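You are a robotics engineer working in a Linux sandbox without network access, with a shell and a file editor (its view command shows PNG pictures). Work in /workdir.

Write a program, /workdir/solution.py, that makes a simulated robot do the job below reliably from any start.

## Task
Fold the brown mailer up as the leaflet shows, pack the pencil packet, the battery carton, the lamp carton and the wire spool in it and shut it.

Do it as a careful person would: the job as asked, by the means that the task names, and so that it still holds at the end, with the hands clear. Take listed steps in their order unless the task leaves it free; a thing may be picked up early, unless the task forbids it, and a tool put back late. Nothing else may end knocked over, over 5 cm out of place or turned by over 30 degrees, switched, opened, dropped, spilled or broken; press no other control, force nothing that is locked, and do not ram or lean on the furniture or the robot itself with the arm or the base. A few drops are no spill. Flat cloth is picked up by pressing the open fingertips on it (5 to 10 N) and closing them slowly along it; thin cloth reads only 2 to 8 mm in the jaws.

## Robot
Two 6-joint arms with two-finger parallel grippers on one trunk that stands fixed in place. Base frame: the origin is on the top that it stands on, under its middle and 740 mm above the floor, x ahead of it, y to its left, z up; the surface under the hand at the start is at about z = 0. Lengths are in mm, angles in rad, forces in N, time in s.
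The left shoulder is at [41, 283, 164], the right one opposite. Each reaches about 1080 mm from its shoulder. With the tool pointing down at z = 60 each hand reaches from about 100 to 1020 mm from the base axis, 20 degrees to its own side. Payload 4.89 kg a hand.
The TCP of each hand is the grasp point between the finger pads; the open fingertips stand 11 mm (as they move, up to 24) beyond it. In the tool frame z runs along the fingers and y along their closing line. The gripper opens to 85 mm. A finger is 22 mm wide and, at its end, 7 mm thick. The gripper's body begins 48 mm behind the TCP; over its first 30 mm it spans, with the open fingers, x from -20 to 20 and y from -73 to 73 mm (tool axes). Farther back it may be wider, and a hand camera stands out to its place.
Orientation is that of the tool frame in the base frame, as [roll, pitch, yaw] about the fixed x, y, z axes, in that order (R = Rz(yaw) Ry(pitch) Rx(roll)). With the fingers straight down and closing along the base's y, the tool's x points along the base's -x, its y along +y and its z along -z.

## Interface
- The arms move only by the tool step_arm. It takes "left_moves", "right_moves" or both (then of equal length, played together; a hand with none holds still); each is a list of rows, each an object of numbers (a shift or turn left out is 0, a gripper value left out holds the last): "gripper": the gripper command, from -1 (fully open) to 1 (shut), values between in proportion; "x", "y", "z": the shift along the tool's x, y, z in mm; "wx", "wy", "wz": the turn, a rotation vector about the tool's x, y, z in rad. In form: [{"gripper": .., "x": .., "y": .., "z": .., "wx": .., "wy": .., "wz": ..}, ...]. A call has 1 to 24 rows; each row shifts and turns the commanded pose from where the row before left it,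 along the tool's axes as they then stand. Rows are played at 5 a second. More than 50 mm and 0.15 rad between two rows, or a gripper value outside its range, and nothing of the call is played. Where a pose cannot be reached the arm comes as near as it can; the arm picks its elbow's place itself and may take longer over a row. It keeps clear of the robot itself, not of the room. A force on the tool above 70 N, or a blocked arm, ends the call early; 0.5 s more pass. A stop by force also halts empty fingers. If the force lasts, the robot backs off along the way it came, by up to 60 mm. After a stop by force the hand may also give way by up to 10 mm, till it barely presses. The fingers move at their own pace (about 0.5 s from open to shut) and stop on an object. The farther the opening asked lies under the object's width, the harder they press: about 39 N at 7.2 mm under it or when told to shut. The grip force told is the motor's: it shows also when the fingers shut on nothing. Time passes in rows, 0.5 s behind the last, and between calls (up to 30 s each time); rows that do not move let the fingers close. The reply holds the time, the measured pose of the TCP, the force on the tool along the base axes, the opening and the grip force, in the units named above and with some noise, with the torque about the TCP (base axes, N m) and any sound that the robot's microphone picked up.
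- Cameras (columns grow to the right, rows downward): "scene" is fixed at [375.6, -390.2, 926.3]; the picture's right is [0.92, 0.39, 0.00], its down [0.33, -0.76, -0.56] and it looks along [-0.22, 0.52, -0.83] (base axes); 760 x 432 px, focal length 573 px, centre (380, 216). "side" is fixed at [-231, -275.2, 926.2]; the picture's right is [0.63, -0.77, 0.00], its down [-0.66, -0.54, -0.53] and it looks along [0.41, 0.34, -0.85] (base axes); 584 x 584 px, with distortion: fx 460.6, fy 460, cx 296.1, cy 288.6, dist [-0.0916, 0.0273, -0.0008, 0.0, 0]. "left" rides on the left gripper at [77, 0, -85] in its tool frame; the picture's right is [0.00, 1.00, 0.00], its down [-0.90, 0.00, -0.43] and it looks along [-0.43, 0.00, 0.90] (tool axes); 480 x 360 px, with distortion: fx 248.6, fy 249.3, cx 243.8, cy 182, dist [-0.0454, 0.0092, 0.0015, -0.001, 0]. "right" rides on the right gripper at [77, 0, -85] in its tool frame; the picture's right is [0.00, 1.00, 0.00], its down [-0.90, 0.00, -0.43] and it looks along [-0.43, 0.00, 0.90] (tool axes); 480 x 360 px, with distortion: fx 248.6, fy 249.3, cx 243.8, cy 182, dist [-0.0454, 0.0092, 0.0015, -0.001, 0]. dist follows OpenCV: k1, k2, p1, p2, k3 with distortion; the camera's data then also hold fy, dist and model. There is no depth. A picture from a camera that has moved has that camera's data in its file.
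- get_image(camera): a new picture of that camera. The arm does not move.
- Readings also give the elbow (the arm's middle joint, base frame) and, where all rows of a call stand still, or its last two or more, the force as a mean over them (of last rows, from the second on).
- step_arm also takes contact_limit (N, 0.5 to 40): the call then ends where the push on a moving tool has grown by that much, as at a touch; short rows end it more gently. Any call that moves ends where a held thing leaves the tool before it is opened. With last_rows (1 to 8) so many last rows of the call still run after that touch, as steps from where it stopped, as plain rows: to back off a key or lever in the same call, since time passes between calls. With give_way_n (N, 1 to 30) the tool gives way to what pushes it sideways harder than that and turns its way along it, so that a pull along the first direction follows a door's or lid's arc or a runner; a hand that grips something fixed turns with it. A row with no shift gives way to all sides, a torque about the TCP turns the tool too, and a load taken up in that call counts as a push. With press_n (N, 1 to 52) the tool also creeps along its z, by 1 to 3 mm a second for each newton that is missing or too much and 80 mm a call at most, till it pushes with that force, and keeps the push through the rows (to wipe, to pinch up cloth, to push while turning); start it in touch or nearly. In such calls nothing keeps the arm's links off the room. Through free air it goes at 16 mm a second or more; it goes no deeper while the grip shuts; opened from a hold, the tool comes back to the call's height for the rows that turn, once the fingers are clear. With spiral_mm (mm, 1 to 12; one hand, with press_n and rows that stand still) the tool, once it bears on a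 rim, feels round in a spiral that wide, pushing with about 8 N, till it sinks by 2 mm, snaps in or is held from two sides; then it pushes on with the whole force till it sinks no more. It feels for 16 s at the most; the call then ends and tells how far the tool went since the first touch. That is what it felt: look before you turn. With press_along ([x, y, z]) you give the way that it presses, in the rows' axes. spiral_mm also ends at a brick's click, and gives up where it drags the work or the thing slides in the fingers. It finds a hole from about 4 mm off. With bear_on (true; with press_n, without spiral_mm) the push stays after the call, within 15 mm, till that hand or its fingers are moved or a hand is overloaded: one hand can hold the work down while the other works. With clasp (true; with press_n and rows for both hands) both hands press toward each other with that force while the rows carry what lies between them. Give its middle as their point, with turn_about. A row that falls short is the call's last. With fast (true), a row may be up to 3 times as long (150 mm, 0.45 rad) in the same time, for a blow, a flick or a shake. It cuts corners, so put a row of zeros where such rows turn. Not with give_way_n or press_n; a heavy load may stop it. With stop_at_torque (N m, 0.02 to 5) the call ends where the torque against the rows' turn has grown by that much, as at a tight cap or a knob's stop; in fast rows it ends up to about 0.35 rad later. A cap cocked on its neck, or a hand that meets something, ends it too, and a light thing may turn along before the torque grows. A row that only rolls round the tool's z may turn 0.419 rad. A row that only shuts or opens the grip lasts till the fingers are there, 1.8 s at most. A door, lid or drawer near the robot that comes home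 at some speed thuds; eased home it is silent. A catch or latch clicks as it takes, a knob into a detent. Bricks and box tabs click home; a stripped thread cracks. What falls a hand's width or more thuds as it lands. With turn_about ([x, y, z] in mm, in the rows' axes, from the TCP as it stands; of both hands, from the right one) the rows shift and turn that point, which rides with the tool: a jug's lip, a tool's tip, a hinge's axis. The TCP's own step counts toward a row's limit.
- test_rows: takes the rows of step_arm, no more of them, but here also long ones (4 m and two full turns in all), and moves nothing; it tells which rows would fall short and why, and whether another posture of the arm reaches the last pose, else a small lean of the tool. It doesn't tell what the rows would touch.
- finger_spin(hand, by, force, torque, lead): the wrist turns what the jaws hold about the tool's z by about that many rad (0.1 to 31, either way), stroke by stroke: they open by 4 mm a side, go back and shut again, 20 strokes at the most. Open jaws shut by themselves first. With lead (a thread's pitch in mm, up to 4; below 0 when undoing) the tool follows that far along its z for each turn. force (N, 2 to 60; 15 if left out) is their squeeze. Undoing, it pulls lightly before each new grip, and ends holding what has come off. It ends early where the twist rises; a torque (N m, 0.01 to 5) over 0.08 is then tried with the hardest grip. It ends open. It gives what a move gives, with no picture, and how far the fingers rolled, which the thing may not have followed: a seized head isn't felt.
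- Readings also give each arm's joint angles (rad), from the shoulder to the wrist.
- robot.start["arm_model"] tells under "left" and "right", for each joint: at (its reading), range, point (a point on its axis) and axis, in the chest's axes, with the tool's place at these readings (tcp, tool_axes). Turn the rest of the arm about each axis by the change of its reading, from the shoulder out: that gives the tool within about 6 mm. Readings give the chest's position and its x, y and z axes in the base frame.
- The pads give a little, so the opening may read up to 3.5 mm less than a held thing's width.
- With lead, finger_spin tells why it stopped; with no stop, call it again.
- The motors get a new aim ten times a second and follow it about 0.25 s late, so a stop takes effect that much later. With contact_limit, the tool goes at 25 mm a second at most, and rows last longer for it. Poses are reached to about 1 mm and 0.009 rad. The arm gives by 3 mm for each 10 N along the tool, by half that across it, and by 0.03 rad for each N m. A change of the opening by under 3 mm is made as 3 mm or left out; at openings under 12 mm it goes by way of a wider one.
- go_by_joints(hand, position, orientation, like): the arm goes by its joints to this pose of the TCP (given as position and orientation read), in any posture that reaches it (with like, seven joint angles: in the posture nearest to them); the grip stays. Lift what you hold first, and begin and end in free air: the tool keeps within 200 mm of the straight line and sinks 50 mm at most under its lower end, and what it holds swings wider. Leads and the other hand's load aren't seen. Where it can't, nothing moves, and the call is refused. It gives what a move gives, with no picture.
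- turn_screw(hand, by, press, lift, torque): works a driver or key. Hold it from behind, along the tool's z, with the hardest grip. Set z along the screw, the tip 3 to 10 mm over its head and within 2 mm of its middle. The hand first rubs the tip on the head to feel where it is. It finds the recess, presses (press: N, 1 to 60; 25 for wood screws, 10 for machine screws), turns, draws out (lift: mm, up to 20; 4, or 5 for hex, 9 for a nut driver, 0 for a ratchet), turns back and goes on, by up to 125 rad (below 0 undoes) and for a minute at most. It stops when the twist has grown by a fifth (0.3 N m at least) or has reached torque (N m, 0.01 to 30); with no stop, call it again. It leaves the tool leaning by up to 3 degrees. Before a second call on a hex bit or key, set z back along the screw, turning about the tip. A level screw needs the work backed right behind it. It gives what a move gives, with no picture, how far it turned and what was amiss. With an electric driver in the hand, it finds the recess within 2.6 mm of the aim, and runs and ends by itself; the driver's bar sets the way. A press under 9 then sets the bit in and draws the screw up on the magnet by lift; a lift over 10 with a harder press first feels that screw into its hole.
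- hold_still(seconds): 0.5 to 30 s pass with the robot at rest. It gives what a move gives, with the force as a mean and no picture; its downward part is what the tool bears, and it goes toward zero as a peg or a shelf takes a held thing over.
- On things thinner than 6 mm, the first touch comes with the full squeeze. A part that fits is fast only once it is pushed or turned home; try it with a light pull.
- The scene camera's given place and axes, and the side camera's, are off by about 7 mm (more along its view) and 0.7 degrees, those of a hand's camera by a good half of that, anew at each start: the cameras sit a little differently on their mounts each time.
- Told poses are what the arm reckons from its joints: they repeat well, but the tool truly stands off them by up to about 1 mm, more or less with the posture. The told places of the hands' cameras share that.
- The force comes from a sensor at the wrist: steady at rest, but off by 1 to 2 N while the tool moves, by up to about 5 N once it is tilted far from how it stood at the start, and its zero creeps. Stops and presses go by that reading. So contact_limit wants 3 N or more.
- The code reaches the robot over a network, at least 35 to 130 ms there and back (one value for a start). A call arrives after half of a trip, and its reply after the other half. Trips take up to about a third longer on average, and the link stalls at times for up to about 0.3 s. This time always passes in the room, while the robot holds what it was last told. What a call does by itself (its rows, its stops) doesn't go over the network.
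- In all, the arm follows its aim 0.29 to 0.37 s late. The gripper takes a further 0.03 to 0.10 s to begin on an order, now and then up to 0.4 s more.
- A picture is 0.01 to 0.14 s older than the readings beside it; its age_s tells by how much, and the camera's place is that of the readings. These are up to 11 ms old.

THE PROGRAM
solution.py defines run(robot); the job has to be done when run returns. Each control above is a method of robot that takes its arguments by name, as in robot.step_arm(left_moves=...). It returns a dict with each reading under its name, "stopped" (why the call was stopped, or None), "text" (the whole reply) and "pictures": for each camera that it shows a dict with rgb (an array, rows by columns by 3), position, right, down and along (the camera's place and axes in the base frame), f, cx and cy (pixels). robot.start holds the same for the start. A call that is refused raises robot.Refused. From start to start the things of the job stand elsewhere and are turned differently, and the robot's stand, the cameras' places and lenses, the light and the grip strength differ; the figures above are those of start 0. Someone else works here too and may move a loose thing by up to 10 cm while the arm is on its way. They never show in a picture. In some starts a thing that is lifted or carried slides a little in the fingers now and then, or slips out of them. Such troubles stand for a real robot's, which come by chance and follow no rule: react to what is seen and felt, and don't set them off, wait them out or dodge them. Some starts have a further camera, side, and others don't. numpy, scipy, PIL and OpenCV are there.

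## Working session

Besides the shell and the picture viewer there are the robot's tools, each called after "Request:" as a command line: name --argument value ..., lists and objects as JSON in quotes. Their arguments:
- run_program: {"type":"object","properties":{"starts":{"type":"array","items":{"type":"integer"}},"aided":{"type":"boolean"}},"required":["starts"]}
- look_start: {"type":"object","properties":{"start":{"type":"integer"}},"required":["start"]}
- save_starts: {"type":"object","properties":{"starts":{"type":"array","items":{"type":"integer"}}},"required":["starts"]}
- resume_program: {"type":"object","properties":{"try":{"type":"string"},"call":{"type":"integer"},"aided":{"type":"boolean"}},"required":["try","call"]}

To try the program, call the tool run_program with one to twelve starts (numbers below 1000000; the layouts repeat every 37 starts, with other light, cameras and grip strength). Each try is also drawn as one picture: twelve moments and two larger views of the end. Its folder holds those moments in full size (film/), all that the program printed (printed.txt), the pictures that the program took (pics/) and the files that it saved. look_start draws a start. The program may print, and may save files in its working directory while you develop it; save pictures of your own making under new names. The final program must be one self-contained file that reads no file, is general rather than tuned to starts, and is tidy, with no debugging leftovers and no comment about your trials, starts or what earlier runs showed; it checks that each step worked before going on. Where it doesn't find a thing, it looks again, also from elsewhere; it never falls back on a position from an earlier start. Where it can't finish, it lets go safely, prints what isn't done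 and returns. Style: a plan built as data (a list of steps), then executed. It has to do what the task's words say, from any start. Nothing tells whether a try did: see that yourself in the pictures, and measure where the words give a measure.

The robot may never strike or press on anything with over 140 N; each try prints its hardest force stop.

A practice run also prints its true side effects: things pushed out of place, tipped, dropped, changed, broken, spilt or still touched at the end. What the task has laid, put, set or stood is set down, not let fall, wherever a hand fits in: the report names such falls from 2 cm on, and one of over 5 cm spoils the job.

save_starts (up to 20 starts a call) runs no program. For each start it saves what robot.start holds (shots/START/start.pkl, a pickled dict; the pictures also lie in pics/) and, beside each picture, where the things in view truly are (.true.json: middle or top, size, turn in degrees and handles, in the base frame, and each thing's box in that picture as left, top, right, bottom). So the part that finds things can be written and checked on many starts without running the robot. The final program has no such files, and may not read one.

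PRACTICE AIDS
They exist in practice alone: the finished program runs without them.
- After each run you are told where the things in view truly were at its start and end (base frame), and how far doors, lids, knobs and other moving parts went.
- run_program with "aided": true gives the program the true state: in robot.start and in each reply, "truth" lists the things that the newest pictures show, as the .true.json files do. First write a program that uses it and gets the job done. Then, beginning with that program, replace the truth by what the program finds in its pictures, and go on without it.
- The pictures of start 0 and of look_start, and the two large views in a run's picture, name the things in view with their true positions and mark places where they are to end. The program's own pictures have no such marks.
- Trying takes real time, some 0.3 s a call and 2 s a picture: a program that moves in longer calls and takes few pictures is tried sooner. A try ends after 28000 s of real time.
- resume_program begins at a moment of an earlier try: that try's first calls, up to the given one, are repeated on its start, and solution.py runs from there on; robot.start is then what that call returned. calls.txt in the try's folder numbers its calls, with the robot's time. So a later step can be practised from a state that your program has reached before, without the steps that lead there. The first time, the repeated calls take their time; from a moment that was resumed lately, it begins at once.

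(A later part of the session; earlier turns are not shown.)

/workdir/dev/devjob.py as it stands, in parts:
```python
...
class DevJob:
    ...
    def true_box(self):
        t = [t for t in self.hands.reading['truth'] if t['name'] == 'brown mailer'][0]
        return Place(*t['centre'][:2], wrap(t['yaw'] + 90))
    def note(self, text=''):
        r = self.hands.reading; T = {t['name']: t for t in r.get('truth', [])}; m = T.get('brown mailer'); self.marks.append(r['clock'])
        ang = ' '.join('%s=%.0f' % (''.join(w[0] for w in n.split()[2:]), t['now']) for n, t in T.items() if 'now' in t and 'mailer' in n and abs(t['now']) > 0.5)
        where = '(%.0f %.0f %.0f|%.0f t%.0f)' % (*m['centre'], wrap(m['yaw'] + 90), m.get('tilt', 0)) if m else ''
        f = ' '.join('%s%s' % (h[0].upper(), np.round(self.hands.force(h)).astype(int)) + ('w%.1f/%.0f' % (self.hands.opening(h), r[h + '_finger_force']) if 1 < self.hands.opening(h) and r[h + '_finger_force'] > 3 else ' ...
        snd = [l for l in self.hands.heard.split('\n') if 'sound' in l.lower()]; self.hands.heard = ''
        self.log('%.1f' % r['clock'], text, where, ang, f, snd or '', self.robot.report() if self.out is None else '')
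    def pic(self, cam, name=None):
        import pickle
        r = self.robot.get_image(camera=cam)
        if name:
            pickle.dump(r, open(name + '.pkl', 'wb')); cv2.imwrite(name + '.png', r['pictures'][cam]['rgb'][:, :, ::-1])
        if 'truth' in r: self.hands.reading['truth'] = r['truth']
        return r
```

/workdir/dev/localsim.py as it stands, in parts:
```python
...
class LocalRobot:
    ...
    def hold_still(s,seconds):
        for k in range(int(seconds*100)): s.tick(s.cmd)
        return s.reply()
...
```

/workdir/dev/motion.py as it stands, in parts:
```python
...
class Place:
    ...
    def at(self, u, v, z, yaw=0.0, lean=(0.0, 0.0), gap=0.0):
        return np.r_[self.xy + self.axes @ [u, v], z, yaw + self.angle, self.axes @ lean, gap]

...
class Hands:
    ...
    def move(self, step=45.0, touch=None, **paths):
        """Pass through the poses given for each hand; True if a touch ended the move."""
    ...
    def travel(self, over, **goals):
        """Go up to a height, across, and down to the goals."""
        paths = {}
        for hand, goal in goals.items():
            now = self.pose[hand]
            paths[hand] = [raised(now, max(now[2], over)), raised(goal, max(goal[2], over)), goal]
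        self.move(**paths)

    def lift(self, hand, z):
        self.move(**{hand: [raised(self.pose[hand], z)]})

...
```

View /workdir/start0/pics/000_scene.png

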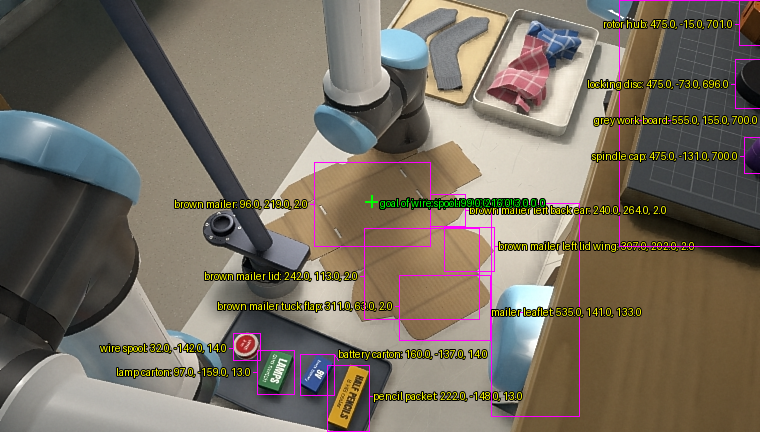

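View /workdir/runs/038_start2/film/07_139s.png

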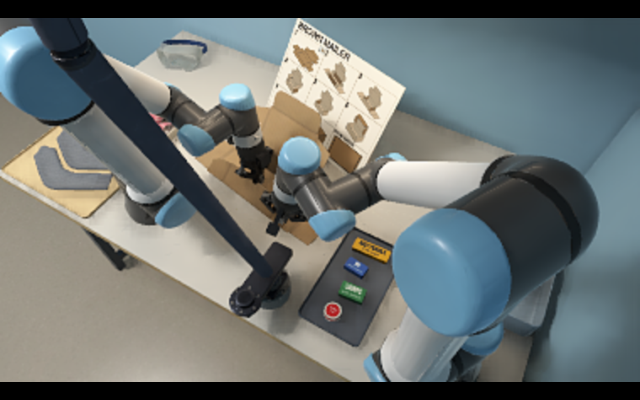

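```bash
cd /workdir; cat dev/localsim.py; cat dev/harness.py
```

```text
import numpy as np, mujoco, pickle, cv2, json, glob
from scipy.spatial.transform import Rotation as Rot
from scipy.spatial import ConvexHull
from kin import Arm, rv
H=('left','right')
def mir(P): return [(u,-v) for u,v in P]
def rect(u0,u1,v0,v1): return [(u0,v0),(u1,v0),(u1,v1),(u0,v1)]
FE=[(-62,94.5),(-62,146),(-64,148),(-103,148),(-116,124),(-117.5,94.5)]
BE=[(63,95),(63,146),(65,148.5),(105,148.5),(118.5,125),(120,95)]
WG=[(125.5,87),(128,98),(141,115),(158,129),(175,139.5),(211,139.5),(230,87)]
# name,parent,hinge point,axis,polygon,length
PAN=[('front wall','base',(-59,0),(0,1),rect(-119.5,-59,-93,93),186),
     ('back wall','base',(59.3,0),(0,-1),rect(59.3,122.4,-93.5,93.5),187),
     ('lid','back wall',(122.4,0),(0,-1),rect(122.4,237,-87,87),172),
     ('tuck flap','lid',(237,0),(0,-1),[(237,-80),(270,-80),(284,-74),(291,-58),(291,58),(284,74),(270,80),(237,80)],160)]
for n,s in (('left',1),('right',-1)):
    f=(lambda P:P) if s>0 else mir
    PAN+=[(n+' front ear','front wall',(-90,s*94.5),(s,0),f(FE),56),(n+' back ear','back wall',(91,s*95),(s,0),f(BE),56),
      (n+' lid wing','lid',(178,s*87),(s,0),f(WG),105),(n+' outer wall','base',(0,s*98.2),(s,0),f(rect(-60,60,98.2,161)),118),
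      (n+' wall top',n+' outer wall',(0,s*161),(s,0),f(rect(-56,56,161,168.5)),112),
      (n+' inner wall',n+' wall top',(0,s*168.5),(s,0),f([(-56,168.5),(56,168.5),(54,228.5),(-54,228.5)]),112)]
ITEMS={'pencil packet':((94,32,17),(215,-165),-87,.03),'battery carton':((53,30,19),(153,-153),-95,.045),'lamp carton':((60,36,18),(90,-175),-84,.015),'wire spool':((40,40,19),(25,-157),-90,.02)}
def S(a): return ' '.join('%.6g'%x for x in np.ravel(a))
def M(a): return S(np.array(a,float)/1000)
def xml(x,y,psi,kf):
    assets=[]
    def geom(n,poly,o):
        V=[(u-o[0],v-o[1],z) for u,v in poly for z in (-1.5,1.5)]
        area=ConvexHull(np.array(poly)).volume
        P=np.array(poly)
        if len(poly)==4 and abs(np.ptp(P[:,0])*np.ptp(P[:,1])-area)<1:
            c=P.mean(0)-o; g=f'type="box" pos="{M([c[0],c[1],0])}" size="{M([np.ptp(P[:,0])/2,np.ptp(P[:,1])/2,1.5])}"'
        else:
            assets.append(f'<mesh name="{n}" vertex="{M(V)}"/>'); g=f'type="mesh" mesh="{n}"'
        return f'<geom name="{n}" {g} mass="{area*0.46e-6}" rgba=".75 .58 .36 1" contype="1" conaffinity="7"/>'
    def kids(p,o):
        t=''
        for n,par,h,a,poly,L in PAN:
            if par==p:
                k=0.38*L/1000*kf
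                t+=f'<body name="{n}" pos="{M([h[0]-o[0],h[1]-o[1],0])}"><joint name="{n}" axis="{a[0]} {a[1]} 0" stiffness="{k}" damping="{k*0.03}" frictionloss="{k*0.175}" solreffriction="0.004 1" solimpfriction="0.999 0.9999 0.001" armature="2e-5" range="-100 170" solreflimit="0.004 1" solimplimit="0.99 0.999 0.001"/>'+geom(n,poly,np.array(h))+kids(n,h)+'</body>'
        return t
    q=Rot.from_rotvec([0,0,np.radians(psi)]).as_quat()[[3,0,1,2]]
    card=f'<body name="base" pos="{M([x,y,1.5])}" quat="{S(q)}"><freejoint/>'+geom('base',rect(-59,59.3,-98.2,98.2),np.zeros(2))+kids('base',(0,0))+'</body>'
    g='';eq='';act=''
    assets.append('<mesh name="palm" vertex="%s"/>'%M([(sx*15,sy*yy,z) for sx in(1,-1) for sy in(1,-1) for yy,z in((36,-98),(42,-80),(26,-50),(10,-47))]))
    for i,h in enumerate(H):
        c=f'contype="{8<<i}" conaffinity="1" priority="1" friction="0.7" rgba="{.25+.2*i} .25 {.45-.2*i} 1" mass="0.02"'
        fing=''
        for s,sn in((1,'a'),(-1,'b')):
            fing+=f'<body name="{h}{sn}" gravcomp="1"><joint name="{h}{sn}" type="slide" axis="0 {s} 0" range="0 0.0426" armature="0.3" damping="60"/>'
            for gn,sz in(('pad',(11,3.75,18.75)),('brk',(8,3,17)),('fol',(14,14,6))): fing+=f'<geom name="{h} {gn}{sn}" type="box" size="{M(sz)}" {c}/>'
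            fing+='</body>'
            for gn,sz in(('lnk',(19,6,33)),('cpl',(12,6.5,28))): fing+=f'<geom name="{h} {gn}{sn}" type="box" size="{M(sz)}" {c}/>'
        g+=f'''<body name="{h}m" mocap="true" pos="0 0 {1+i}"/><body name="{h}f" pos="0 0 {1+i}" gravcomp="1"><freejoint/><inertial pos="0 0 0" mass="20" diaginertia="1 1 1"/>
<body name="{h}g" gravcomp="1"><joint name="{h}x" type="slide" axis="1 0 0" stiffness="6700" damping="150" armature="0.5"/><joint name="{h}y" type="slide" axis="0 1 0" stiffness="6700" damping="150" armature="0.5"/><joint name="{h}z" type="slide" axis="0 0 1" stiffness="3300" damping="110" armature="0.5"/>
<geom name="{h} body" type="cylinder" size="0.038 0.03" pos="0 0 -0.125" {c}/><geom name="{h} wrist" type="cylinder" size="0.04 0.07" pos="0 0 -0.22" {c}/><geom name="{h} palm" type="mesh" mesh="palm" {c}/>
<geom name="{h} rear" type="box" size="0.0125 0.018 0.021" pos="-0.0425 0 -0.101" {c}/><geom name="{h} cam" type="box" size="0.014 0.018 0.013" pos="0.081 0 -0.096" euler="0 -25 0" {c}/><geom name="{h} stalk" type="box" size="0.02 0.005 0.005" pos="0.053 0 -0.109" euler="0 -25 0" {c}/>{fing}</body></body>'''
        eq+=f'<weld body1="{h}m" body2="{h}f" solref="0.01 1" solimp="0.99 0.999 0.001"/><joint joint1="{h}a" joint2="{h}b" solref="0.004 1"/>'
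        act+=f'<position name="{h}" joint="{h}a" kp="21600" forcerange="-78 78"/>'
    for n,s in(('left',1),('right',-1)):
        eq+=f'<joint name="{n}0" joint1="{n} outer wall" polycoef="1.5708 0 0 0 0" active="false" solref="0.02 1"/><joint name="{n}1" joint1="{n} wall top" polycoef="1.5708 0 0 0 0" active="false" solref="0.02 1"/><joint name="{n}2" joint1="{n} inner wall" polycoef="1.5708 0 0 0 0" active="false" solref="0.02 1"/>'
    it=''
    for n,(sz,p,yaw,m) in ITEMS.items():
        sh=f'type="cylinder" size="0.02 0.0095"' if 'spool' in n else f'type="box" size="{M(np.array(sz)/2)}"'
        it+=f'<body name="{n}" pos="{M([p[0],p[1],sz[2]/2])}" euler="0 0 {yaw}"><freejoint/><geom name="{n}" {sh} mass="{m}" condim="4" contype="1" conaffinity="7" rgba=".2 .6 .3 1"/></body>'
    return f'''<mujoco><option timestep="0.001" integrator="implicitfast" cone="elliptic" impratio="20" noslip_iterations="0"><flag midphase="disable" multiccd="enable"/></option>
<default><geom friction="0.42" solref="0.004 1" solimp="0.99 0.999 0.0005"/></default><asset>{''.join(assets)}</asset>
<worldbody><geom name="table" type="plane" size="1 1 1" contype="2" conaffinity="24"/>{card}{g}{it}</worldbody><equality>{eq}</equality><actuator>{act}</actuator></mujoco>'''
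def segd(a,b,c,d):
    u,v,w=b-a,d-c,a-c; A,B,C,Dd,E=u@u+1e-9,u@v,v@v+1e-9,u@w,v@w; den=A*C-B*B
    s=np.clip((B*E-C*Dd)/den,0,1) if den>1e-6 else 0.
    t=np.clip((B*s+E)/C,0,1); s=np.clip((B*t-Dd)/A,0,1)
    return np.linalg.norm(w+s*u-t*v)
def caps(arm,q,h):
    p,R,P,A=arm.fk(q); n=(P[1]-P[0]); n/=np.linalg.norm(n); T=lambda *l:p+R@np.array(l,float)
    e=P[2]-131*n; w2=(P[5]-P[4])/100
    return {'base':(P[0]-[0,0,164],P[0]+[0,0,20],66),'shoulder':(P[0],P[1]+20*n,60),'upper':(P[1],P[2],50),'elbow':(e+20*n,e+140*n,55),'fore':(e,P[3],38),
     'w1':(P[3]-20*n,P[3]+120*n,40),'w2':(P[4]-20*w2,P[4]+100*w2,40),'w3':(P[5]-20*R[:,2],T(0,0,-125),40),'cam':(T(80,-5,-97),T(80,5,-97),21),'rear':(T(-38,0,-110),T(-38,0,-92),20),
     'knuck':(T(0,-48,-68),T(0,48,-68),20),'fing':(T(0,0,-50),T(0,0,10),14)}
POLE={'pole':(np.array([0,0,80.]),np.array([-110,0,800.]),24),'polebase':(np.array([0,0,0.]),np.array([0,0,60.]),50),'bracket':(np.array([-70,0,90.]),np.array([30,0,90.]),28)}
def leaflets():
    L=[]
    for f in sorted(glob.glob('/workdir/shots/*/pics/000_side.true.json')):
        for t in json.load(open(f))['things']:
            if t['name']=='mailer leaflet': L.append((*t['centre'][:2],np.radians(t['yaw']+90)))
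    return np.array(L)
LEAF=leaflets()
def leafd(P):
    d=P[:,None,:2]-LEAF[None,:,:2]; c,s=np.cos(LEAF[:,2]),np.sin(LEAF[:,2]); u=d[...,0]*c+d[...,1]*s; v=-d[...,0]*s+d[...,1]*c; z=P[:,2:3]
    t=np.clip(((u+96)*96+z*265)/(96**2+265**2),0,1); du=u+96-96*t; dz=z-265*t
    inside=(du>0)&(z<265)
    return np.hypot(np.where(inside,0,np.hypot(du,dz)),np.maximum(abs(v)-210,0)).min(1)
SELF=[(a,b) for a in('w2','w3','cam','rear','knuck','fing') for b in('base','shoulder','upper')]+[('w1','base'),('w1','shoulder'),('cam','fore'),('w3','fore'),('cam','w1')]
def clearance(arms,q):
    C={h:caps(arms[h],q[h],h) for h in H}; out={}
    def put(k,v,n):
        if v<out.get(k,(1e9,))[0]: out[k]=(v,n)
    for a,(p,r,ra) in C['left'].items():
        for b,(s,t,rb) in C['right'].items():
            if np.abs(p+r-s-t).max()<900: put('arms',segd(p,r,s,t)-ra-rb,a+'-'+b)
    for h in H:
        c=C[h]
        for a,b in SELF: put('self',segd(*c[a][:2],*c[b][:2])-c[a][2]-c[b][2],h[0]+':'+a+'-'+b)
        for a,(p,r,ra) in c.items():
            if a in('base','shoulder'): continue
            for b,(s,t,rb) in POLE.items(): put('pole',segd(p,r,s,t)-ra-rb,h[0]+':'+a)
            put('leaf',leafd(np.linspace(p,r,5)).min()-ra,h[0]+':'+a)
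            if a not in('fing','knuck'): put('table',min(p[2],r[2])-ra,h[0]+':'+a)
            for pt in(p,r): put('shelf',np.hypot(max(405-pt[0],0),max(630-pt[2],0))-ra,h[0]+':'+a)
        mg=np.degrees(arms[h].margin(q[h])); put('joint',mg.min(),h[0]+':'+str(mg.argmin()))
        put('wrist',np.degrees(min(abs(q[h][4]),np.pi-abs(q[h][4]))),h[0])
    return out
LIM=dict(arms=25,self=20,pole=20,leaf=15,table=15,shelf=20,joint=4,wrist=15)
class Refused(Exception): pass
class LocalRobot:
    Refused=Refused
    def __init__(s,x,y,psi,start=0,kf=1,seed=None,err=0,check=True):
        s.m=m=mujoco.MjModel.from_xml_string(xml(x,y,psi,kf)); s.d=d=mujoco.MjData(m); s.check=check
        st=pickle.load(open(f'/workdir/shots/{start}/start.pkl','rb')); s.rng=np.random.default_rng(seed)
        s.arms={h:Arm(st['arm_model'][h]) for h in H}; s.q={h:s.arms[h].at.copy() for h in H}
        s.cmd={h:(np.array(st[h+'_position']),Rot.from_euler('xyz',st[h+'_orientation']).as_matrix()) for h in H}
        s.act={h:s.cmd[h] for h in H}; s.gap={h:85.2 for h in H}; s.gapa=dict(s.gap); s.err=err; s.off={h:s.rng.uniform(-1,1,3)*err for h in H}
        s.J={n:m.joint(n) for n,*_ in PAN}; s.adr=np.array([j.qposadr[0] for j in s.J.values()]); s.smax=np.zeros(len(PAN)); s.k=np.array([j.stiffness[0] for j in s.J.values()]); s.broken=np.zeros(len(PAN),bool); s.frames=[]; s.touch={}; s.worst={}; s.sound=[]; s.film=None; s.peak={h:0 for h in H}
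        for h in H:
            a=m.body(h+'f').jntadr[0]; a=m.jnt_qposadr[a]; d.qpos[a:a+3]=(s.cmd[h][0]+s.off[h])/1000; d.qpos[a+3:a+7]=Rot.from_matrix(s.cmd[h][1]).as_quat()[[3,0,1,2]]
            d.joint(h+'a').qpos=d.joint(h+'b').qpos=0.0426
        s.w0={h:-1 for h in H}; s.tick(s.cmd); s.start=s.reply(); s.start['arm_model']=st['arm_model']; s.start['pictures']={}
    def shape(s,h):
        w=s.d.joint(h+'a').qpos[0]*2000
        if abs(w-s.w0[h])<0.05: return
        s.w0[h]=w; m=s.m; dy=37-(85.4-w)/2; jz=-77.8+np.sqrt(57.5**2-dy*dy); tip=jz+44.5; jy=13.2+dy
        an=np.radians(-7+46*(85.4-w)/85.4); top=np.array([30.6+31.8*np.cos(an),-83.8+31.8*np.sin(an)])
        for sg,n in((1,'a'),(-1,'b')):
            for g,p in(('pad',(3.75,tip-18.75)),('brk',(10.3,tip-21)),('fol',(16,jz-2))): m.geom(f'{h} {g}{n}').pos=np.array([0,sg*p[0],p[1]])/1000
            for g,a,b in(('lnk',np.array([13.2,-77.8]),np.array([jy,jz])),('cpl',top,np.array([jy+18,jz-6.5]))):
                c=(a+b)/2; t=-sg*np.arctan2(*(b-a)); G=m.geom(f'{h} {g}{n}'); G.pos=np.array([0,sg*c[0],c[1]])/1000; G.quat=[np.cos(t/2),np.sin(t/2),0,0]
        m.geom_sameframe[:]=0
    def force(s,h):
        d=s.d; return s.act[h][1]@np.array([d.joint(h+'x').qpos[0]*6700,d.joint(h+'y').qpos[0]*6700,d.joint(h+'z').qpos[0]*3300])
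    def tick(s,aim):
        m,d=s.m,s.d
        for i,h in enumerate(H):
            p,R=s.act[h]; e=R.T@aim[h][1]; w=np.array([e[2,1]-e[1,2],e[0,2]-e[2,0],e[1,0]-e[0,1]])/2
            s.act[h]=(p+(aim[h][0]-p)*0.09,R@rv(w*0.09)); d.mocap_pos[i]=(s.act[h][0]+s.off[h])/1000; mujoco.mju_mat2Quat(d.mocap_quat[i],s.act[h][1].ravel())
            s.gapa[h]+=np.clip(s.gap[h]-s.gapa[h],-1.7,1.7); d.ctrl[i]=(s.gapa[h] if s.gapa[h]>0.1 else -7)/2000; s.shape(h)
        mujoco.mj_step(m,d,10)
        th=np.degrees(d.qpos[s.adr]); sp=np.degrees(m.qpos_spring[s.adr]); Y=30.7+0.613*s.smax
        s.broken|=abs(th)>14.5; m.jnt_stiffness[[j.id for j in s.J.values()]]=s.k*np.where(s.broken,1,5.8)
        f=th-sp>Y; new=np.where(f,th-Y,sp); over=new>s.smax; new=np.where(over,(th-30.7)/1.613,new); new=np.where(f,np.maximum(new,sp),sp)
        new=np.minimum(new,th+np.maximum(Y/2,30)); s.smax=np.maximum(s.smax,new); m.qpos_spring[s.adr]=np.radians(new)
        for n,sg in(('left',1),('right',-1)):
            if not d.eq_active[m.equality(n+'0').id] and d.joint(n+' inner wall').qpos[0]+d.joint(n+' wall top').qpos[0]>2.9:
                b=d.body(n+' inner wall'); B=d.body('base'); t=B.xmat.reshape(3,3).T@(b.xpos+b.xmat.reshape(3,3)@[0,sg*.06,0]-B.xpos)*1000
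                if abs(sg*t[1]-90.7)<1.5 and abs(d.joint(n+' outer wall').qpos[0]-1.57)<0.1:
                    for k in '012': d.eq_active[m.equality(n+k).id]=1
                    s.sound.append('a click')
        if round(d.time*100)%5==0:
            for h in H: s.peak[h]=max(s.peak[h],np.linalg.norm(s.force(h)))
            for g1,g2 in d.contact.geom:
                a,b=m.geom(g1).name,m.geom(g2).name
                if (m.geom_contype[g1]>=8)!=(m.geom_contype[g2]>=8):
                    if m.geom_contype[g2]>=8: a,b=b,a
                    s.touch.setdefault(b,set()).add(a[0]+a.split()[1][:3])
        if s.film is not None and round(d.time*100)%20==0: s.film.append(s.snap())
    def snap(s): return (s.d.time,s.d.geom_xpos.copy(),s.d.geom_xmat.copy(),dict(s.q))
    def angles(s): return {n:np.degrees(s.d.qpos[j.qposadr[0]]) for n,j in s.J.items()}
    def truth(s):
        T=[]
        for n,b in [('brown mailer','base')]+[(n,n) for n in ITEMS]:
            B=s.d.body(b); R=B.xmat.reshape(3,3)
            T.append(dict(name=n,centre=list(B.xpos*1000),yaw=np.degrees(np.arctan2(R[1,0],R[0,0]))-(90 if b=='base' else 0),tilt=np.degrees(np.arccos(min(1,R[2,2])))))
        return T+[dict(name='brown mailer '+n,now=a) for n,a in s.angles().items()]
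    def reply(s,stopped=None):
        r=dict(stopped=stopped,clock=s.d.time,truth=s.truth(),text='\n'.join('sound: '+x for x in s.sound),pictures={}); s.sound=[]
        for h in H:
            B=s.d.body(h+'g'); r[h+'_position']=list(B.xpos*1000-s.off[h]); r[h+'_orientation']=list(Rot.from_matrix(B.xmat.reshape(3,3)).as_euler('xyz'))
            r[h+'_force']=list(s.force(h)); r[h+'_gripper_width']=s.d.joint(h+'a').qpos[0]*2000; r[h+'_finger_force']=abs(s.d.actuator_force[H.index(h)])/2
        return r
    def kin(s):
        for h in H:
            s.q[h],e=s.arms[h].ik(*s.cmd[h],s.q[h])
            if e>0.003: s.worst['IK']=(-1,h)
        for k,v in clearance(s.arms,s.q).items():
            if v[0]<s.worst.get(k,(LIM[k],))[0]: s.worst[k]=v
    def step_arm(s,left_moves=None,right_moves=None,contact_limit=None):
        rows=dict(left=left_moves,right=right_moves); n=max(len(r or []) for r in rows.values()); assert 1<=n<=24 and all(r is None or len(r)==n for r in rows.values())
        f0={h:s.force(h) for h in H}; stopped=None
        for i in range(n):
            a=dict(s.cmd); dl={}
            for h in H:
                r=rows[h][i] if rows[h] else {}
                t=np.array([r.get(k,0) for k in 'xyz']); w=np.array([r.get(k,0) for k in('wx','wy','wz')]); assert t@t<=2500.1 and w@w<=0.02251,(t,w)
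                dl[h]=(a[h][1]@t,w)
                if 'gripper' in r: assert -1<=r['gripper']<=1; s.gap[h]=(1-r['gripper'])*42.6
            N=20 if not contact_limit else max(20,int(max(np.linalg.norm(dl[h][0]) for h in H)*4))
            for k in range(1,N+1):
                s.cmd={h:(a[h][0]+dl[h][0]*k/N,a[h][1]@rv(dl[h][1]*k/N)) for h in H}; s.tick(s.cmd)
                for h in H:
                    if contact_limit and rows[h] and np.linalg.norm(s.force(h)-f0[h])>contact_limit:
                        stopped=f'stopped in row {i+1}: the force on the tool changed by as much as was asked'; f=s.force(h)-f0[h]
                        s.cmd[h]=(s.d.body(h+'g').xpos*1000-s.off[h]-f/np.linalg.norm(f)*0.3,s.cmd[h][1])
                    if np.linalg.norm(s.force(h))>70: stopped='stopped: force above 70 N'
                if stopped: break
            if s.check and any(np.abs(dl[h][0]).max()+np.abs(dl[h][1]).max()>0 for h in H): s.kin()
            if stopped: break
        if stopped:
            for h in H:
                if not(contact_limit and rows[h]): s.cmd[h]=(s.d.body(h+'g').xpos*1000-s.off[h],s.cmd[h][1])
        for k in range(70): s.tick(s.cmd)
        return s.reply(stopped)
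    def hold_still(s,seconds):
        for k in range(int(seconds*100)): s.tick(s.cmd)
        return s.reply()
    def get_image(s,camera): return dict(truth=s.truth(),pictures={},stopped=None,text='')
    def report(s):
        t=' '.join(f"{k}<{','.join(sorted(v))}>" for k,v in s.touch.items()); w=' '.join(f'{k}={v[0]:.0f}({v[1]})' for k,v in s.worst.items()); pk='F%.0f/%.0f'%tuple(s.peak.values())
        s.touch={}; s.worst={}; s.peak={h:0 for h in H}; return pk+' '+t+('  !! '+w if w else '')
    def save(s): return pickle.dumps(({k:v for k,v in s.__dict__.items() if k not in('J','film')}))
    @staticmethod
    def load(b):
        s=LocalRobot.__new__(LocalRobot); s.__dict__.update(pickle.loads(b)); s.J={n:s.m.joint(n) for n,*_ in PAN}; s.film=None; s.start=dict(s.start,**s.reply()); return s
    def draw(s,snap,at,az,el,scale=1.1,W=400,Hh=330,arms=False):
        t,X,R,q=snap; m=s.m; az,el=np.radians(az),np.radians(el)
        f=-np.array([np.cos(az)*np.cos(el),np.sin(az)*np.cos(el),np.sin(el)]); r=np.cross(f,[0,0,1]); r/=np.linalg.norm(r); C=np.array([r,np.cross(f,r),f])
        im=np.full((Hh,W,3),235,np.uint8); zb=np.full((Hh,W),1e9); ids=np.zeros((Hh,W),int); objs=[]
        ring=np.array([(np.cos(a),np.sin(a)) for a in np.arange(12)*np.pi/6])
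        for g in range(1,m.ngeom):
            sz=m.geom_size[g]
            if m.geom_type[g]==6: V=np.array([(a,b,c) for a in(1,-1) for b in(1,-1) for c in(1,-1)])*sz
            elif m.geom_type[g]==5: V=np.array([(*(p*sz[0]),c*sz[1]) for p in ring for c in(1,-1)])
            else: k=m.geom_dataid[g]; V=m.mesh_vert[m.mesh_vertadr[k]:m.mesh_vertadr[k]+m.mesh_vertnum[k]]
            objs.append(((V@R[g].reshape(3,3).T+X[g])*1000,m.geom_rgba[g][:3]*255))
        if arms:
            ico=np.array([(a,b,c) for a in(1,0,-1) for b in(1,0,-1) for c in(1,0,-1) if a or b or c],float); ico/=np.linalg.norm(ico,axis=1)[:,None]
            for h in H:
                for n,(a,b,rr) in list(caps(s.arms[h],q[h],h).items())[:7]+list(POLE.items()): objs.append((np.vstack([a+ico*rr,b+ico*rr]),np.array([170,190,210])))
        for k,(V,col) in enumerate(objs):
            P=(V-at)@C.T*scale+[W/2,Hh/2,0]; E=ConvexHull(P).equations
            x0,y0=np.maximum(np.floor(P.min(0)[:2]).astype(int),0); x1,y1=np.minimum(np.ceil(P.max(0)[:2]).astype(int),[W,Hh])
            if x1<=x0 or y1<=y0: continue
            mask=np.zeros((Hh,W),np.uint8); cv2.fillConvexPoly(mask,cv2.convexHull((P[:,:2]*16).astype(np.int32)),1,shift=4)
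            E=np.unique(E[E[:,2]<-0.02].round(5),axis=0); xx,yy=np.meshgrid(np.arange(x0,x1),np.arange(y0,y1))
            Z=-(xx[...,None]*E[:,0]+yy[...,None]*E[:,1]+E[:,3])/E[:,2]; i=Z.argmax(-1); z=Z.max(-1); sl=np.s_[y0:y1,x0:x1]
            ok=(mask[sl]>0)&(z<zb[sl]); zb[sl][ok]=z[ok]; ids[sl][ok]=k+1; im[sl][ok]=np.clip((0.75+0.45*(E[:,:3]@[-.4,-.6,-.7]))[i][ok][:,None]*col,0,255)
        im[1:][ids[1:]!=ids[:-1]]=40; im[:,1:][ids[:,1:]!=ids[:,:-1]]=40
        cv2.putText(im,'%.1f'%t,(4,14),0,.45,(200,0,0)); return im[:,:,::-1]
import sys,time,os; sys.path.insert(0,'/workdir/dev')
from localsim import *
import types
np.set_printoptions(precision=1,suppress=True,linewidth=200)
def load():
    m=types.ModuleType('main'); src=''.join(open('/workdir/dev/'+f).read() for f in('motion.py','steps.py','devjob.py')); exec(compile(src,'main','exec'),m.__dict__); return m
def sheet(r,times=None,n=12,az=-90,el=8,at=None,scale=.9,cols=4,name='a',arms=False,t0=0,t1=1e9,W=400,Hh=330):
    F=[f for f in r.film if t0<=f[0]<=t1]; T=np.array([f[0] for f in F])
    if times is None: times=np.linspace(T[0],T[-1],n)
    ims=[]
    for t in times:
        f=F[np.argmin(abs(T-t))]; c=f[1][r.m.geom('base').id]*1000+np.array(at if at is not None else [60,0,120.])
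        for a,e in zip(np.atleast_1d(az),np.atleast_1d(el)): ims.append(r.draw(f,c,a,e,scale,W,Hh,arms=arms))
    while len(ims)%cols: ims.append(ims[0]*0)
    cv2.imwrite(f'/workdir/tmp/{name}.png',np.vstack([np.hstack(ims[i:i+cols]) for i in range(0,len(ims),cols)]))
def store(name,r,job): pickle.dump((r.save(),job.hands.pose,(*job.box.xy,job.box.angle)),open(f'/workdir/tmp/{name}.st','wb'))
def restore(m,name):
    b,pose,box=pickle.load(open(f'/workdir/tmp/{name}.st','rb')); r=LocalRobot.load(b); job=m.DevJob(r); job.hands.pose=pose; job.box=m.Place(*box); r.film=[]; r.report(); return r,job
```

```bash
cd /workdir/dev; ./mk 038 front <<'E'
job.pic('side'); job.box=job.true_box(); box=job.box; hands.pressing={'left'}
job.note('start')
hands.reading = job.robot.hold_still(seconds=5); job.note('waited')
job.pic('right','a')
def f(u,z): return box.at(u,-75,z,180,(0,-22))
hands.travel(90,right=f(12,38))
job.pic('right','b')
for u in (0,-4,-8,-12,-16,-22,-28,-36,-44):
    hands.move(step=4,right=[f(u,38)]); job.note('u %d'%u)
hands.lift('right',100); job.note('up')
E
```

```text
(no output)
```

Request:
resume_program --try "038_start2" --call 68 --aided true

```text
start 2: the program ran to its end; ended at 153 s after 15 calls; force stops 0; side effects: kit box is still touched; picture: runs/039_start2/film.png
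truly, at the start (base frame, mm): brown mailer middle [158.0, 210.0, 2.0], turned -99.0 degrees; pencil packet middle [211.0, -168.0, 13.0], turned -87.0 degrees; brown mailer inside top [162.0, 209.0, 3.0], turned -99.0 degrees; battery carton middle [149.0, -156.0, 14.0], turned -95.0 degrees; lamp carton middle [86.0, -178.0, 13.0], turned -84.0 degrees; wire spool middle [21.0, -159.0, 14.0], turned -90.0 degrees; mailer leaflet middle [551.0, 135.0, 133.0], turned -109.0 degrees; brown mailer tuck flap middle [420.0, 169.0, 2.0], turned to -0.0 degrees (shut 90.0, open 0.0); brown mailer lid middle [335.0, 182.0, 2.0], turned to -0.0 degrees (shut 90.0, open 0.0); brown mailer left lid wing middle [353.0, 291.0, 2.0], turned to 0.0 degrees (shut 90.0, open 0.0); brown mailer right lid wing middle [319.0, 73.0, 2.0], turned to 0.0 degrees (shut 90.0, open 0.0); calculator middle [620.0, -475.0, 10.0], turned -102.0 degrees; brown mailer back wall middle [248.0, 196.0, 2.0], turned to -0.0 degrees (shut 90.0, open 0.0); brown mailer left back ear middle [265.0, 316.0, 2.0], turned to 0.0 degrees (shut 90.0, open 0.0); brown mailer right back ear middle [227.0, 76.0, 2.0], turned to 0.0 degrees (shut 90.0, open 0.0); orange t-shirt middle [359.0, -441.0, 39.0], its own corners (two of the hem, then the upper outer ends) [[419.0, -417.0, 5.0], [368.0, -464.0, 5.0], [251.0, -430.0, 5.0], [334.0, -402.0, 5.0]], the middle of its top edge [343.0, -419.0, 80.0], 17% lying open
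truly, at the end (base frame, mm): brown mailer middle [243.0, 198.0, 2.0], turned -105.0 degrees; pencil packet middle [211.0, -168.0, 13.0], turned -87.0 degrees; brown mailer inside top [247.0, 197.0, 3.0], turned -105.0 degrees; battery carton middle [149.0, -156.0, 14.0], turned -95.0 degrees; lamp carton middle [86.0, -178.0, 13.0], turned -84.0 degrees; wire spool middle [21.0, -159.0, 14.0], turned -90.0 degrees; brown mailer back wall middle [311.0, 180.0, 31.0], turned to 69.3 degrees (shut 90.0, open 0.0); brown mailer front wall middle [179.0, 215.0, 32.0], turned to 76.0 degrees (shut 90.0, open 0.0); brown mailer right front ear middle [141.0, 101.0, 29.0], turned to -16.5 degrees (shut 90.0, open 0.0); brown mailer left outer wall middle [276.0, 324.0, 2.0], turned to 0.6 degrees (shut 90.0, open 0.0); brown mailer left back ear middle [343.0, 297.0, 29.0], turned to -5.3 degrees (shut 90.0, open 0.0); brown mailer lid middle [356.0, 169.0, 106.0], turned to -17.2 degrees (shut 90.0, open 0.0); brown mailer right outer wall middle [210.0, 72.0, 2.0], turned to 0.1 degrees (shut 90.0, open 0.0); brown mailer left front ear middle [202.0, 333.0, 29.0], turned to -16.5 degrees (shut 90.0, open 0.0); brown mailer right back ear middle [282.0, 63.0, 29.0], turned to -5.3 degrees (shut 90.0, open 0.0); brown mailer right wall top middle [201.0, 39.0, 2.0], turned to 0.1 degrees (shut 90.0, open 0.0)
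truly, parts that move: brown mailer tuck flap turns from 90 (shut) to 0 (open) degrees: -0 at the start, -0 to 11.9 on the way, 11.9 at the end; brown mailer lid turns from 90 (shut) to 0 (open) degrees: -0 at the start, -17.2 to -0 on the way, -17.2 at the end; brown mailer left lid wing turns from 90 (shut) to 0 (open) degrees: 0 at the start, 0 to 0.4 on the way, 0.4 at the end; brown mailer right lid wing turns from 90 (shut) to 0 (open) degrees: 0 at the start, 0 to 0.4 on the way, 0.4 at the end; brown mailer back wall turns from 90 (shut) to 0 (open) degrees: -0 at the start, -0 to 70.3 on the way, 69.3 at the end; brown mailer left back ear turns from 90 (shut) to 0 (open) degrees: 0 at the start, -5.3 to 0 on the way, -5.3 at the end; brown mailer right back ear turns from 90 (shut) to 0 (open) degrees: 0 at the start, -5.3 to 0 on the way, -5.3 at the end; brown mailer right outer wall turns from 90 (shut) to 0 (open) degrees: 0.1 at the start, 0 to 0.1 on the way, 0.1 at the end
```

```bash
cd /workdir; dev/L
```

```text
133.2 start (249 197 2|-12 t0) fw=136 bw=70 rfe=-16 lfe=-16 lbe=-5 l=-17 rbe=-5 L[ 7 -3 36] R[1 0 0]  
138.9 waited (249 197 2|-12 t0) fw=136 bw=70 rfe=-16 lfe=-16 lbe=-5 l=-17 rbe=-5 L[ 6 -3 36] R[1 0 0]  
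142.7 u 0 (249 197 2|-12 t0) fw=136 bw=70 rfe=-16 rbe=-5 lfe=-16 lbe=-5 L[ 6 -3 36] R[ 1 -1 -1]  
143.7 u -4 (249 197 2|-12 t0) fw=136 bw=70 rfe=-16 rbe=-5 lfe=-16 lbe=-5 L[ 6 -3 37] R[ 7 -3  0]  
144.7 u -8 (247 197 2|-12 t0) fw=136 bw=70 rfe=-16 rbe=-5 lfe=-16 lbe=-5 L[ 3  2 38] R[10 -2  2]  
145.6 u -12 (245 198 2|-13 t0) fw=136 bw=70 rfe=-16 rbe=-5 low=1 lfe=-16 lbe=-5 L[-1  1 39] R[14 -3  3]  
146.6 u -16 (244 198 2|-14 t0) fw=134 bw=69 rfe=-16 rbe=-5 low=1 lfe=-16 lbe=-5 L[-3  1 40] R[14 -5  4]  
147.8 u -22 (243 198 2|-15 t0) bw=69 rfe=-16 fw=76 rbe=-5 low=1 lbe=-5 l=-17 L[-8 -2 41] R[ 1 -1  0]  
149.0 u -28 (243 198 2|-15 t0) bw=69 rfe=-16 fw=76 rbe=-5 low=1 lbe=-5 l=-17 L[-9 -2 41] R[ 2 -2  0]  
150.2 u -36 (243 198 2|-15 t0) bw=69 rfe=-16 fw=76 rbe=-5 low=1 lbe=-5 l=-17 L[-8 -2 41] R[ 1 -1 -1]  
151.4 u -44 (243 198 2|-15 t0) bw=69 rfe=-16 fw=76 rbe=-5 low=1 lbe=-5 l=-17 L[-8 -2 41] R[ 1 -2  0]  
152.6 up (243 198 2|-15 t0) bw=69 fw=76 rfe=-16 low=1 lbe=-5 l=-17 lfe=-16 rbe=-5 L[-8 -2 41] R[ 1 -1  0]  
```

```bash
cd /workdir; for r in 034 035 036; do echo == $r; cut -c1-200 runs/$r*/log.txt; done; cat dev/t3.py; cat dev/t1.py
```

```text
== 034
110.4 held (249 197 2|-12 t0) bw=70 lbe=-5 l=-17 rbe=-5 L[-2  2 28] R[1 0 0]  
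118.4 bite 0.0 shift 2.6 (249 197 2|-12 t0) bw=70 lbe=-5 l=-17 rbe=-5 L[-1  1 28] R[-7  3  3]  
120.3 rubbed (250 196 2|-12 t0) bw=70 fw=22 lbe=-5 l=-17 rbe=-5 L[ 0  1 28] R[-7  1 -3]  
122.3 rubbed (250 196 2|-12 t0) bw=70 fw=51 lbe=-5 l=-17 rbe=-5 L[ 1  0 28] R[-8  1  3]  
125.3 wall pushed (250 196 2|-12 t0) bw=70 fw=140 rfe=-10 lbe=-5 lfe=-10 rbe=-5 l=-17 L[ 1  0 28] R[-5 -1 11]  
128.1 wall left (250 196 2|-12 t0) bw=70 rfe=-1 fw=71 lbe=-5 l=-17 lfe=-1 rbe=-5 L[ 1  0 28] R[ 1 -1  0]  
CHECK front call 64
142.3 ear pushed (250 196 2|-12 t0) rfe=152 bw=70 fw=64 lbe=-5 rbe=-5 l=-17 lfe=-1 L[ 1  0 28] R[ 1 -2  0]  
145.3 ear left (250 196 2|-12 t0) bw=70 rfe=78 fw=64 lbe=-5 l=-17 rbe=-5 L[ 1  0 28] R[ 1  0 -1]  
154.0 ear pushed (250 196 2|-12 t0) rbe=149 bw=64 rfe=78 fw=64 rlw=-2 lbe=-5 l=-17 L[ 1  0 28] R[ 0 -1  0]  
157.0 ear left (250 196 2|-12 t0) bw=64 rbe=76 fw=64 rlw=-2 rfe=78 lbe=-5 l=-17 L[ 1  0 28] R[ 2  0 -1]  
CHECK ears call 73
157.0  (250 196 2|-12 t0) bw=64 rbe=76 fw=64 rlw=-2 rfe=78 lbe=-5 l=-17 L[ 1  0 28] R[ 2  0 -1]  
== 035
168.6 bite 1.5 shift 0.1 (250 196 2|-12 t0) bw=64 fw=64 lbe=-5 rbe=76 l=-17 rfe=78 L[ 1  0 28] R[-1 -6  4]  
170.6 rubbed (250 196 2|-12 t0) riw=10 bw=64 rwt=10 fw=64 lbe=-5 rbe=76 l=-17 rfe=78 L[ 1  0 28] R[ -2 -10   2]  
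172.6 rubbed (250 196 2|-12 t0) riw=46 bw=64 rwt=8 fw=64 lbe=-5 rbe=76 rfe=78 l=-17 L[ 1  1 28] R[-2 -9  9]  
172.6 side lifted -2.4 (250 196 2|-12 t0) riw=46 bw=64 rwt=8 fw=64 lbe=-5 rbe=76 rfe=78 l=-17 L[ 1  1 28] R[-2 -9  9]  
174.4 (85, 66, 0, 8) (250 196 2|-12 t0) riw=52 bw=64 rwt=12 fw=64 row=12 lbe=-5 rfe=78 rbe=76 l=-17 L[ 0  1 28] R[ 0 -3  0]  
176.6 (65, 80, 0, 15) (250 196 2|-12 t0) riw=55 bw=64 rwt=13 fw=64 row=23 rfe=78 rbe=76 lbe=-5 l=-17 L[ 1  1 28] R[ 0 -2 -1]  
178.8 (42, 92, 0, 20) (250 196 2|-12 t0) riw=60 bw=64 rwt=12 fw=64 row=31 rfe=78 rbe=76 lbe=-5 l=-17 L[ 1  1 28] R[ 0 -2  0]  
180.9 (15, 100, 10, 20) (250 196 2|-12 t0) riw=63 bw=64 rwt=12 fw=64 row=46 rfe=78 rbe=76 lbe=-5 rlw=-2 L[ 0  1 28] R[ 1 -2  1]  
182.1 (-10, 99, 40, 20) (250 196 2|-12 t0) riw=68 rwt=11 bw=64 row=60 rfe=78 rbe=76 fw=64 lbe=-5 rlw=-2 L[ 1  1 28] R[ 0 -3  1]  
183.4 (-28, 88, 62, 20) (250 196 2|-12 t0) riw=77 rwt=12 bw=64 row=72 rfe=80 rbe=80 fw=64 lbe=-5 rlw=-2 L[ 1  1 28] R[ 1 -2  1]  
184.6 (-36, 74, 66, 20) (250 196 2|-12 t0) riw=89 rwt=12 row=75 bw=64 rfe=82 rbe=82 fw=64 lbe=-5 rlw=-2 L[ 1  1 28] R[ 0 -2  1]  
185.8 (-37, 62, 56, 20) (250 196 2|-12 t0) riw=96 rwt=10 row=79 bw=64 rfe=90 rbe=90 fw=64 lbe=-5 rlw=-1 L[ 1  1 28] R[-1  1  9]w56.7/5  
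187.5 (-36, 52, 42, 16) (250 196 2|-12 t0) riw=104 row=90 bw=66 rbe=109 rfe=110 fw=66 lbe=-5 rlw=-1 L[ 1  1 28] R[-1  4 18]w45.9/18  
189.4 (-33, 42, 35, 10) (250 196 2|-12 t0) rwt=-4 riw=106 row=97 bw=69 rbe=125 rfe=126 fw=70 lbe=-5 rlw=-1 L[ 1  0 28] R[ 1 12 28]w42.0/40  
TROUBLE the right hand fell short of its pose []
190.4 trouble (250 196 2|-12 t0) rwt=-2 riw=104 row=98 bw=70 rbe=127 rfe=128 fw=70 lbe=-5 rlw=-1 L[ 1  0 28] R[ 1 23 41]w41.7/38  
== 036
168.6 bite 1.5 shift -0.1 (250 196 2|-12 t0) bw=64 fw=64 lbe=-5 rbe=76 l=-17 rfe=78 L[ 1  0 28] R[ 0 -6  4]  
170.6 rubbed (250 196 2|-12 t0) riw=11 bw=64 rwt=10 fw=64 lbe=-5 rbe=76 l=-17 rfe=78 L[ 1  0 28] R[ -2 -12   3]  
172.6 rubbed (250 196 2|-12 t0) riw=46 bw=64 rwt=8 fw=64 lbe=-5 rbe=76 rfe=78 l=-17 L[ 0  1 28] R[-3 -9  9]  
173.8 (25, 47) (250 196 2|-12 t0) riw=55 bw=64 rwt=9 fw=64 row=1 lbe=-5 rfe=78 rbe=76 l=-17 L[ 1  0 28] R[ 0  0 -2]  
175.0 (12, 44) (250 196 2|-12 t0) riw=62 bw=64 rwt=11 row=5 fw=64 rbe=76 rfe=78 lbe=-5 l=-17 L[ 0  1 28] R[ 0 -2  0]  
176.2 (0, 42) (250 196 2|-12 t0) riw=70 rwt=12 bw=64 row=7 fw=64 rbe=76 rfe=78 lbe=-5 l=-17 L[ 1  1 28] R[ 0 -2  0]  
177.4 (-12, 40) (250 196 2|-12 t0) riw=93 rwt=12 bw=64 row=7 rbe=76 rfe=78 fw=64 lbe=-5 l=-17 L[ 1  1 28] R[ 0 -3  0]  
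178.6 (-22, 37) (250 196 2|-12 t0) riw=112 rwt=12 bw=64 row=8 rfe=78 rbe=76 fw=64 lbe=-5 l=-17 L[ 1  1 28] R[ 0 -3  0]  
179.8 (-30, 32) (250 197 2|-12 t0) riw=128 rwt=10 row=4 bw=64 rfe=78 rbe=76 fw=64 lbe=-5 l=-17 L[ 0  1 28] R[ 0 -2  0]  
180.9 (-37, 27) (250 197 2|-12 t0) riw=139 row=2 rwt=10 bw=64 rbe=76 rfe=78 fw=64 lbe=-5 l=-17 L[ 0  1 28] R[ 0 -2  1]  
181.9 (-42, 22) (250 197 2|-12 t0) riw=148 rwt=9 bw=64 rfe=78 rbe=76 fw=64 lbe=-5 l=-17 L[ 1  1 28] R[ 0 -1  1]  
182.9 (-45, 17) (250 197 2|-12 t0) riw=155 rwt=9 bw=64 rfe=78 rbe=76 fw=64 lbe=-5 l=-17 L[ 1  1 28] R[ 0 -1  1]  
183.9 (-46, 13) (250 197 2|-12 t0) riw=155 rwt=14 bw=64 rfe=78 rbe=76 fw=64 lbe=-5 l=-17 L[ 1  1 28] R[ 0 -1  3]  
184.9 (-46, 20) (250 197 2|-12 t0) riw=153 rwt=8 bw=64 rfe=78 rbe=76 fw=64 lbe=-5 l=-17 L[ 1  1 28] R[0 0 0]  
186.1 (-42, 30) (250 197 2|-12 t0) riw=142 rwt=6 bw=64 rfe=78 rbe=76 fw=64 lbe=-5 l=-17 L[ 1  1 28] R[ 0 -1  0]  
187.5 (-30, 42) (250 197 2|-12 t0) riw=124 bw=64 rwt=5 rbe=76 rfe=78 fw=64 lbe=-5 l=-17 L[ 0  1 28] R[ 0 -1  0]  
188.9 (-10, 50) (250 197 2|-12 t0) riw=100 bw=64 rwt=3 rbe=76 rfe=78 fw=64 lbe=-5 l=-17 L[ 1  1 28] R[ 0  0 -1]  
190.4 (15, 55) (250 197 2|-12 t0) riw=86 bw=64 rwt=1 fw=64 rbe=76 rfe=78 lbe=-5 l=-17 L[ 1  1 28] R[1 0 0]  
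191.8 (35, 55) (250 196 2|-12 t0) bw=64 riw=86 rwt=1 fw=64 lbe=-5 rbe=76 rfe=78 l=-17 L[ 0  1 28] R[1 0 0]  
191.8  (250 196 2|-12 t0) bw=64 riw=86 rwt=1 fw=64 lbe=-5 rbe=76 rfe=78 l=-17 L[ 0  1 28] R[1 0 0]  
from harness import *
m=load(); r,job=restore(m,'front'); 
def setj(n,th,s):
    i=list(r.J).index(n); r.d.qpos[r.adr[i]]=np.radians(th); r.m.qpos_spring[r.adr[i]]=np.radians(s); r.smax[i]=max(s,r.smax[i])
setj('lid',-17,-8); setj('tuck flap',2,10); setj('back wall',64,70); setj('front wall',64,68)
setj('right front ear',78,73); setj('right back ear',76,73); r.hold_still(.5); job.hands.reading=r.reply(); job.box=job.true_box().shifted(0,2.5); job.hands.pressing={'left'}; r.report()
try: m.roll_side(job,'right')
except m.Trouble as e: print('TROUBLE',e); job.note()
sheet(r,job.marks[3:18],az=168,el=5,scale=.9,at=[0,-110,80],W=260,Hh=210,cols=5)
from harness import *
m=load(); r=LocalRobot(75,200,-12); job=m.DevJob(r); job.box=job.true_box(); r.film=[]
job.hands.travel(340,left=m.TABLE.at(330,250,200),right=m.TABLE.at(200,50,200)); r.report()
job.verbose=20*len(sys.argv[1:])
try: m.lift_flap(job); m.stand_lid(job); m.raise_back_wall(job)
except m.Trouble as e: print('TROUBLE',e)
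store('back',r,job)
```

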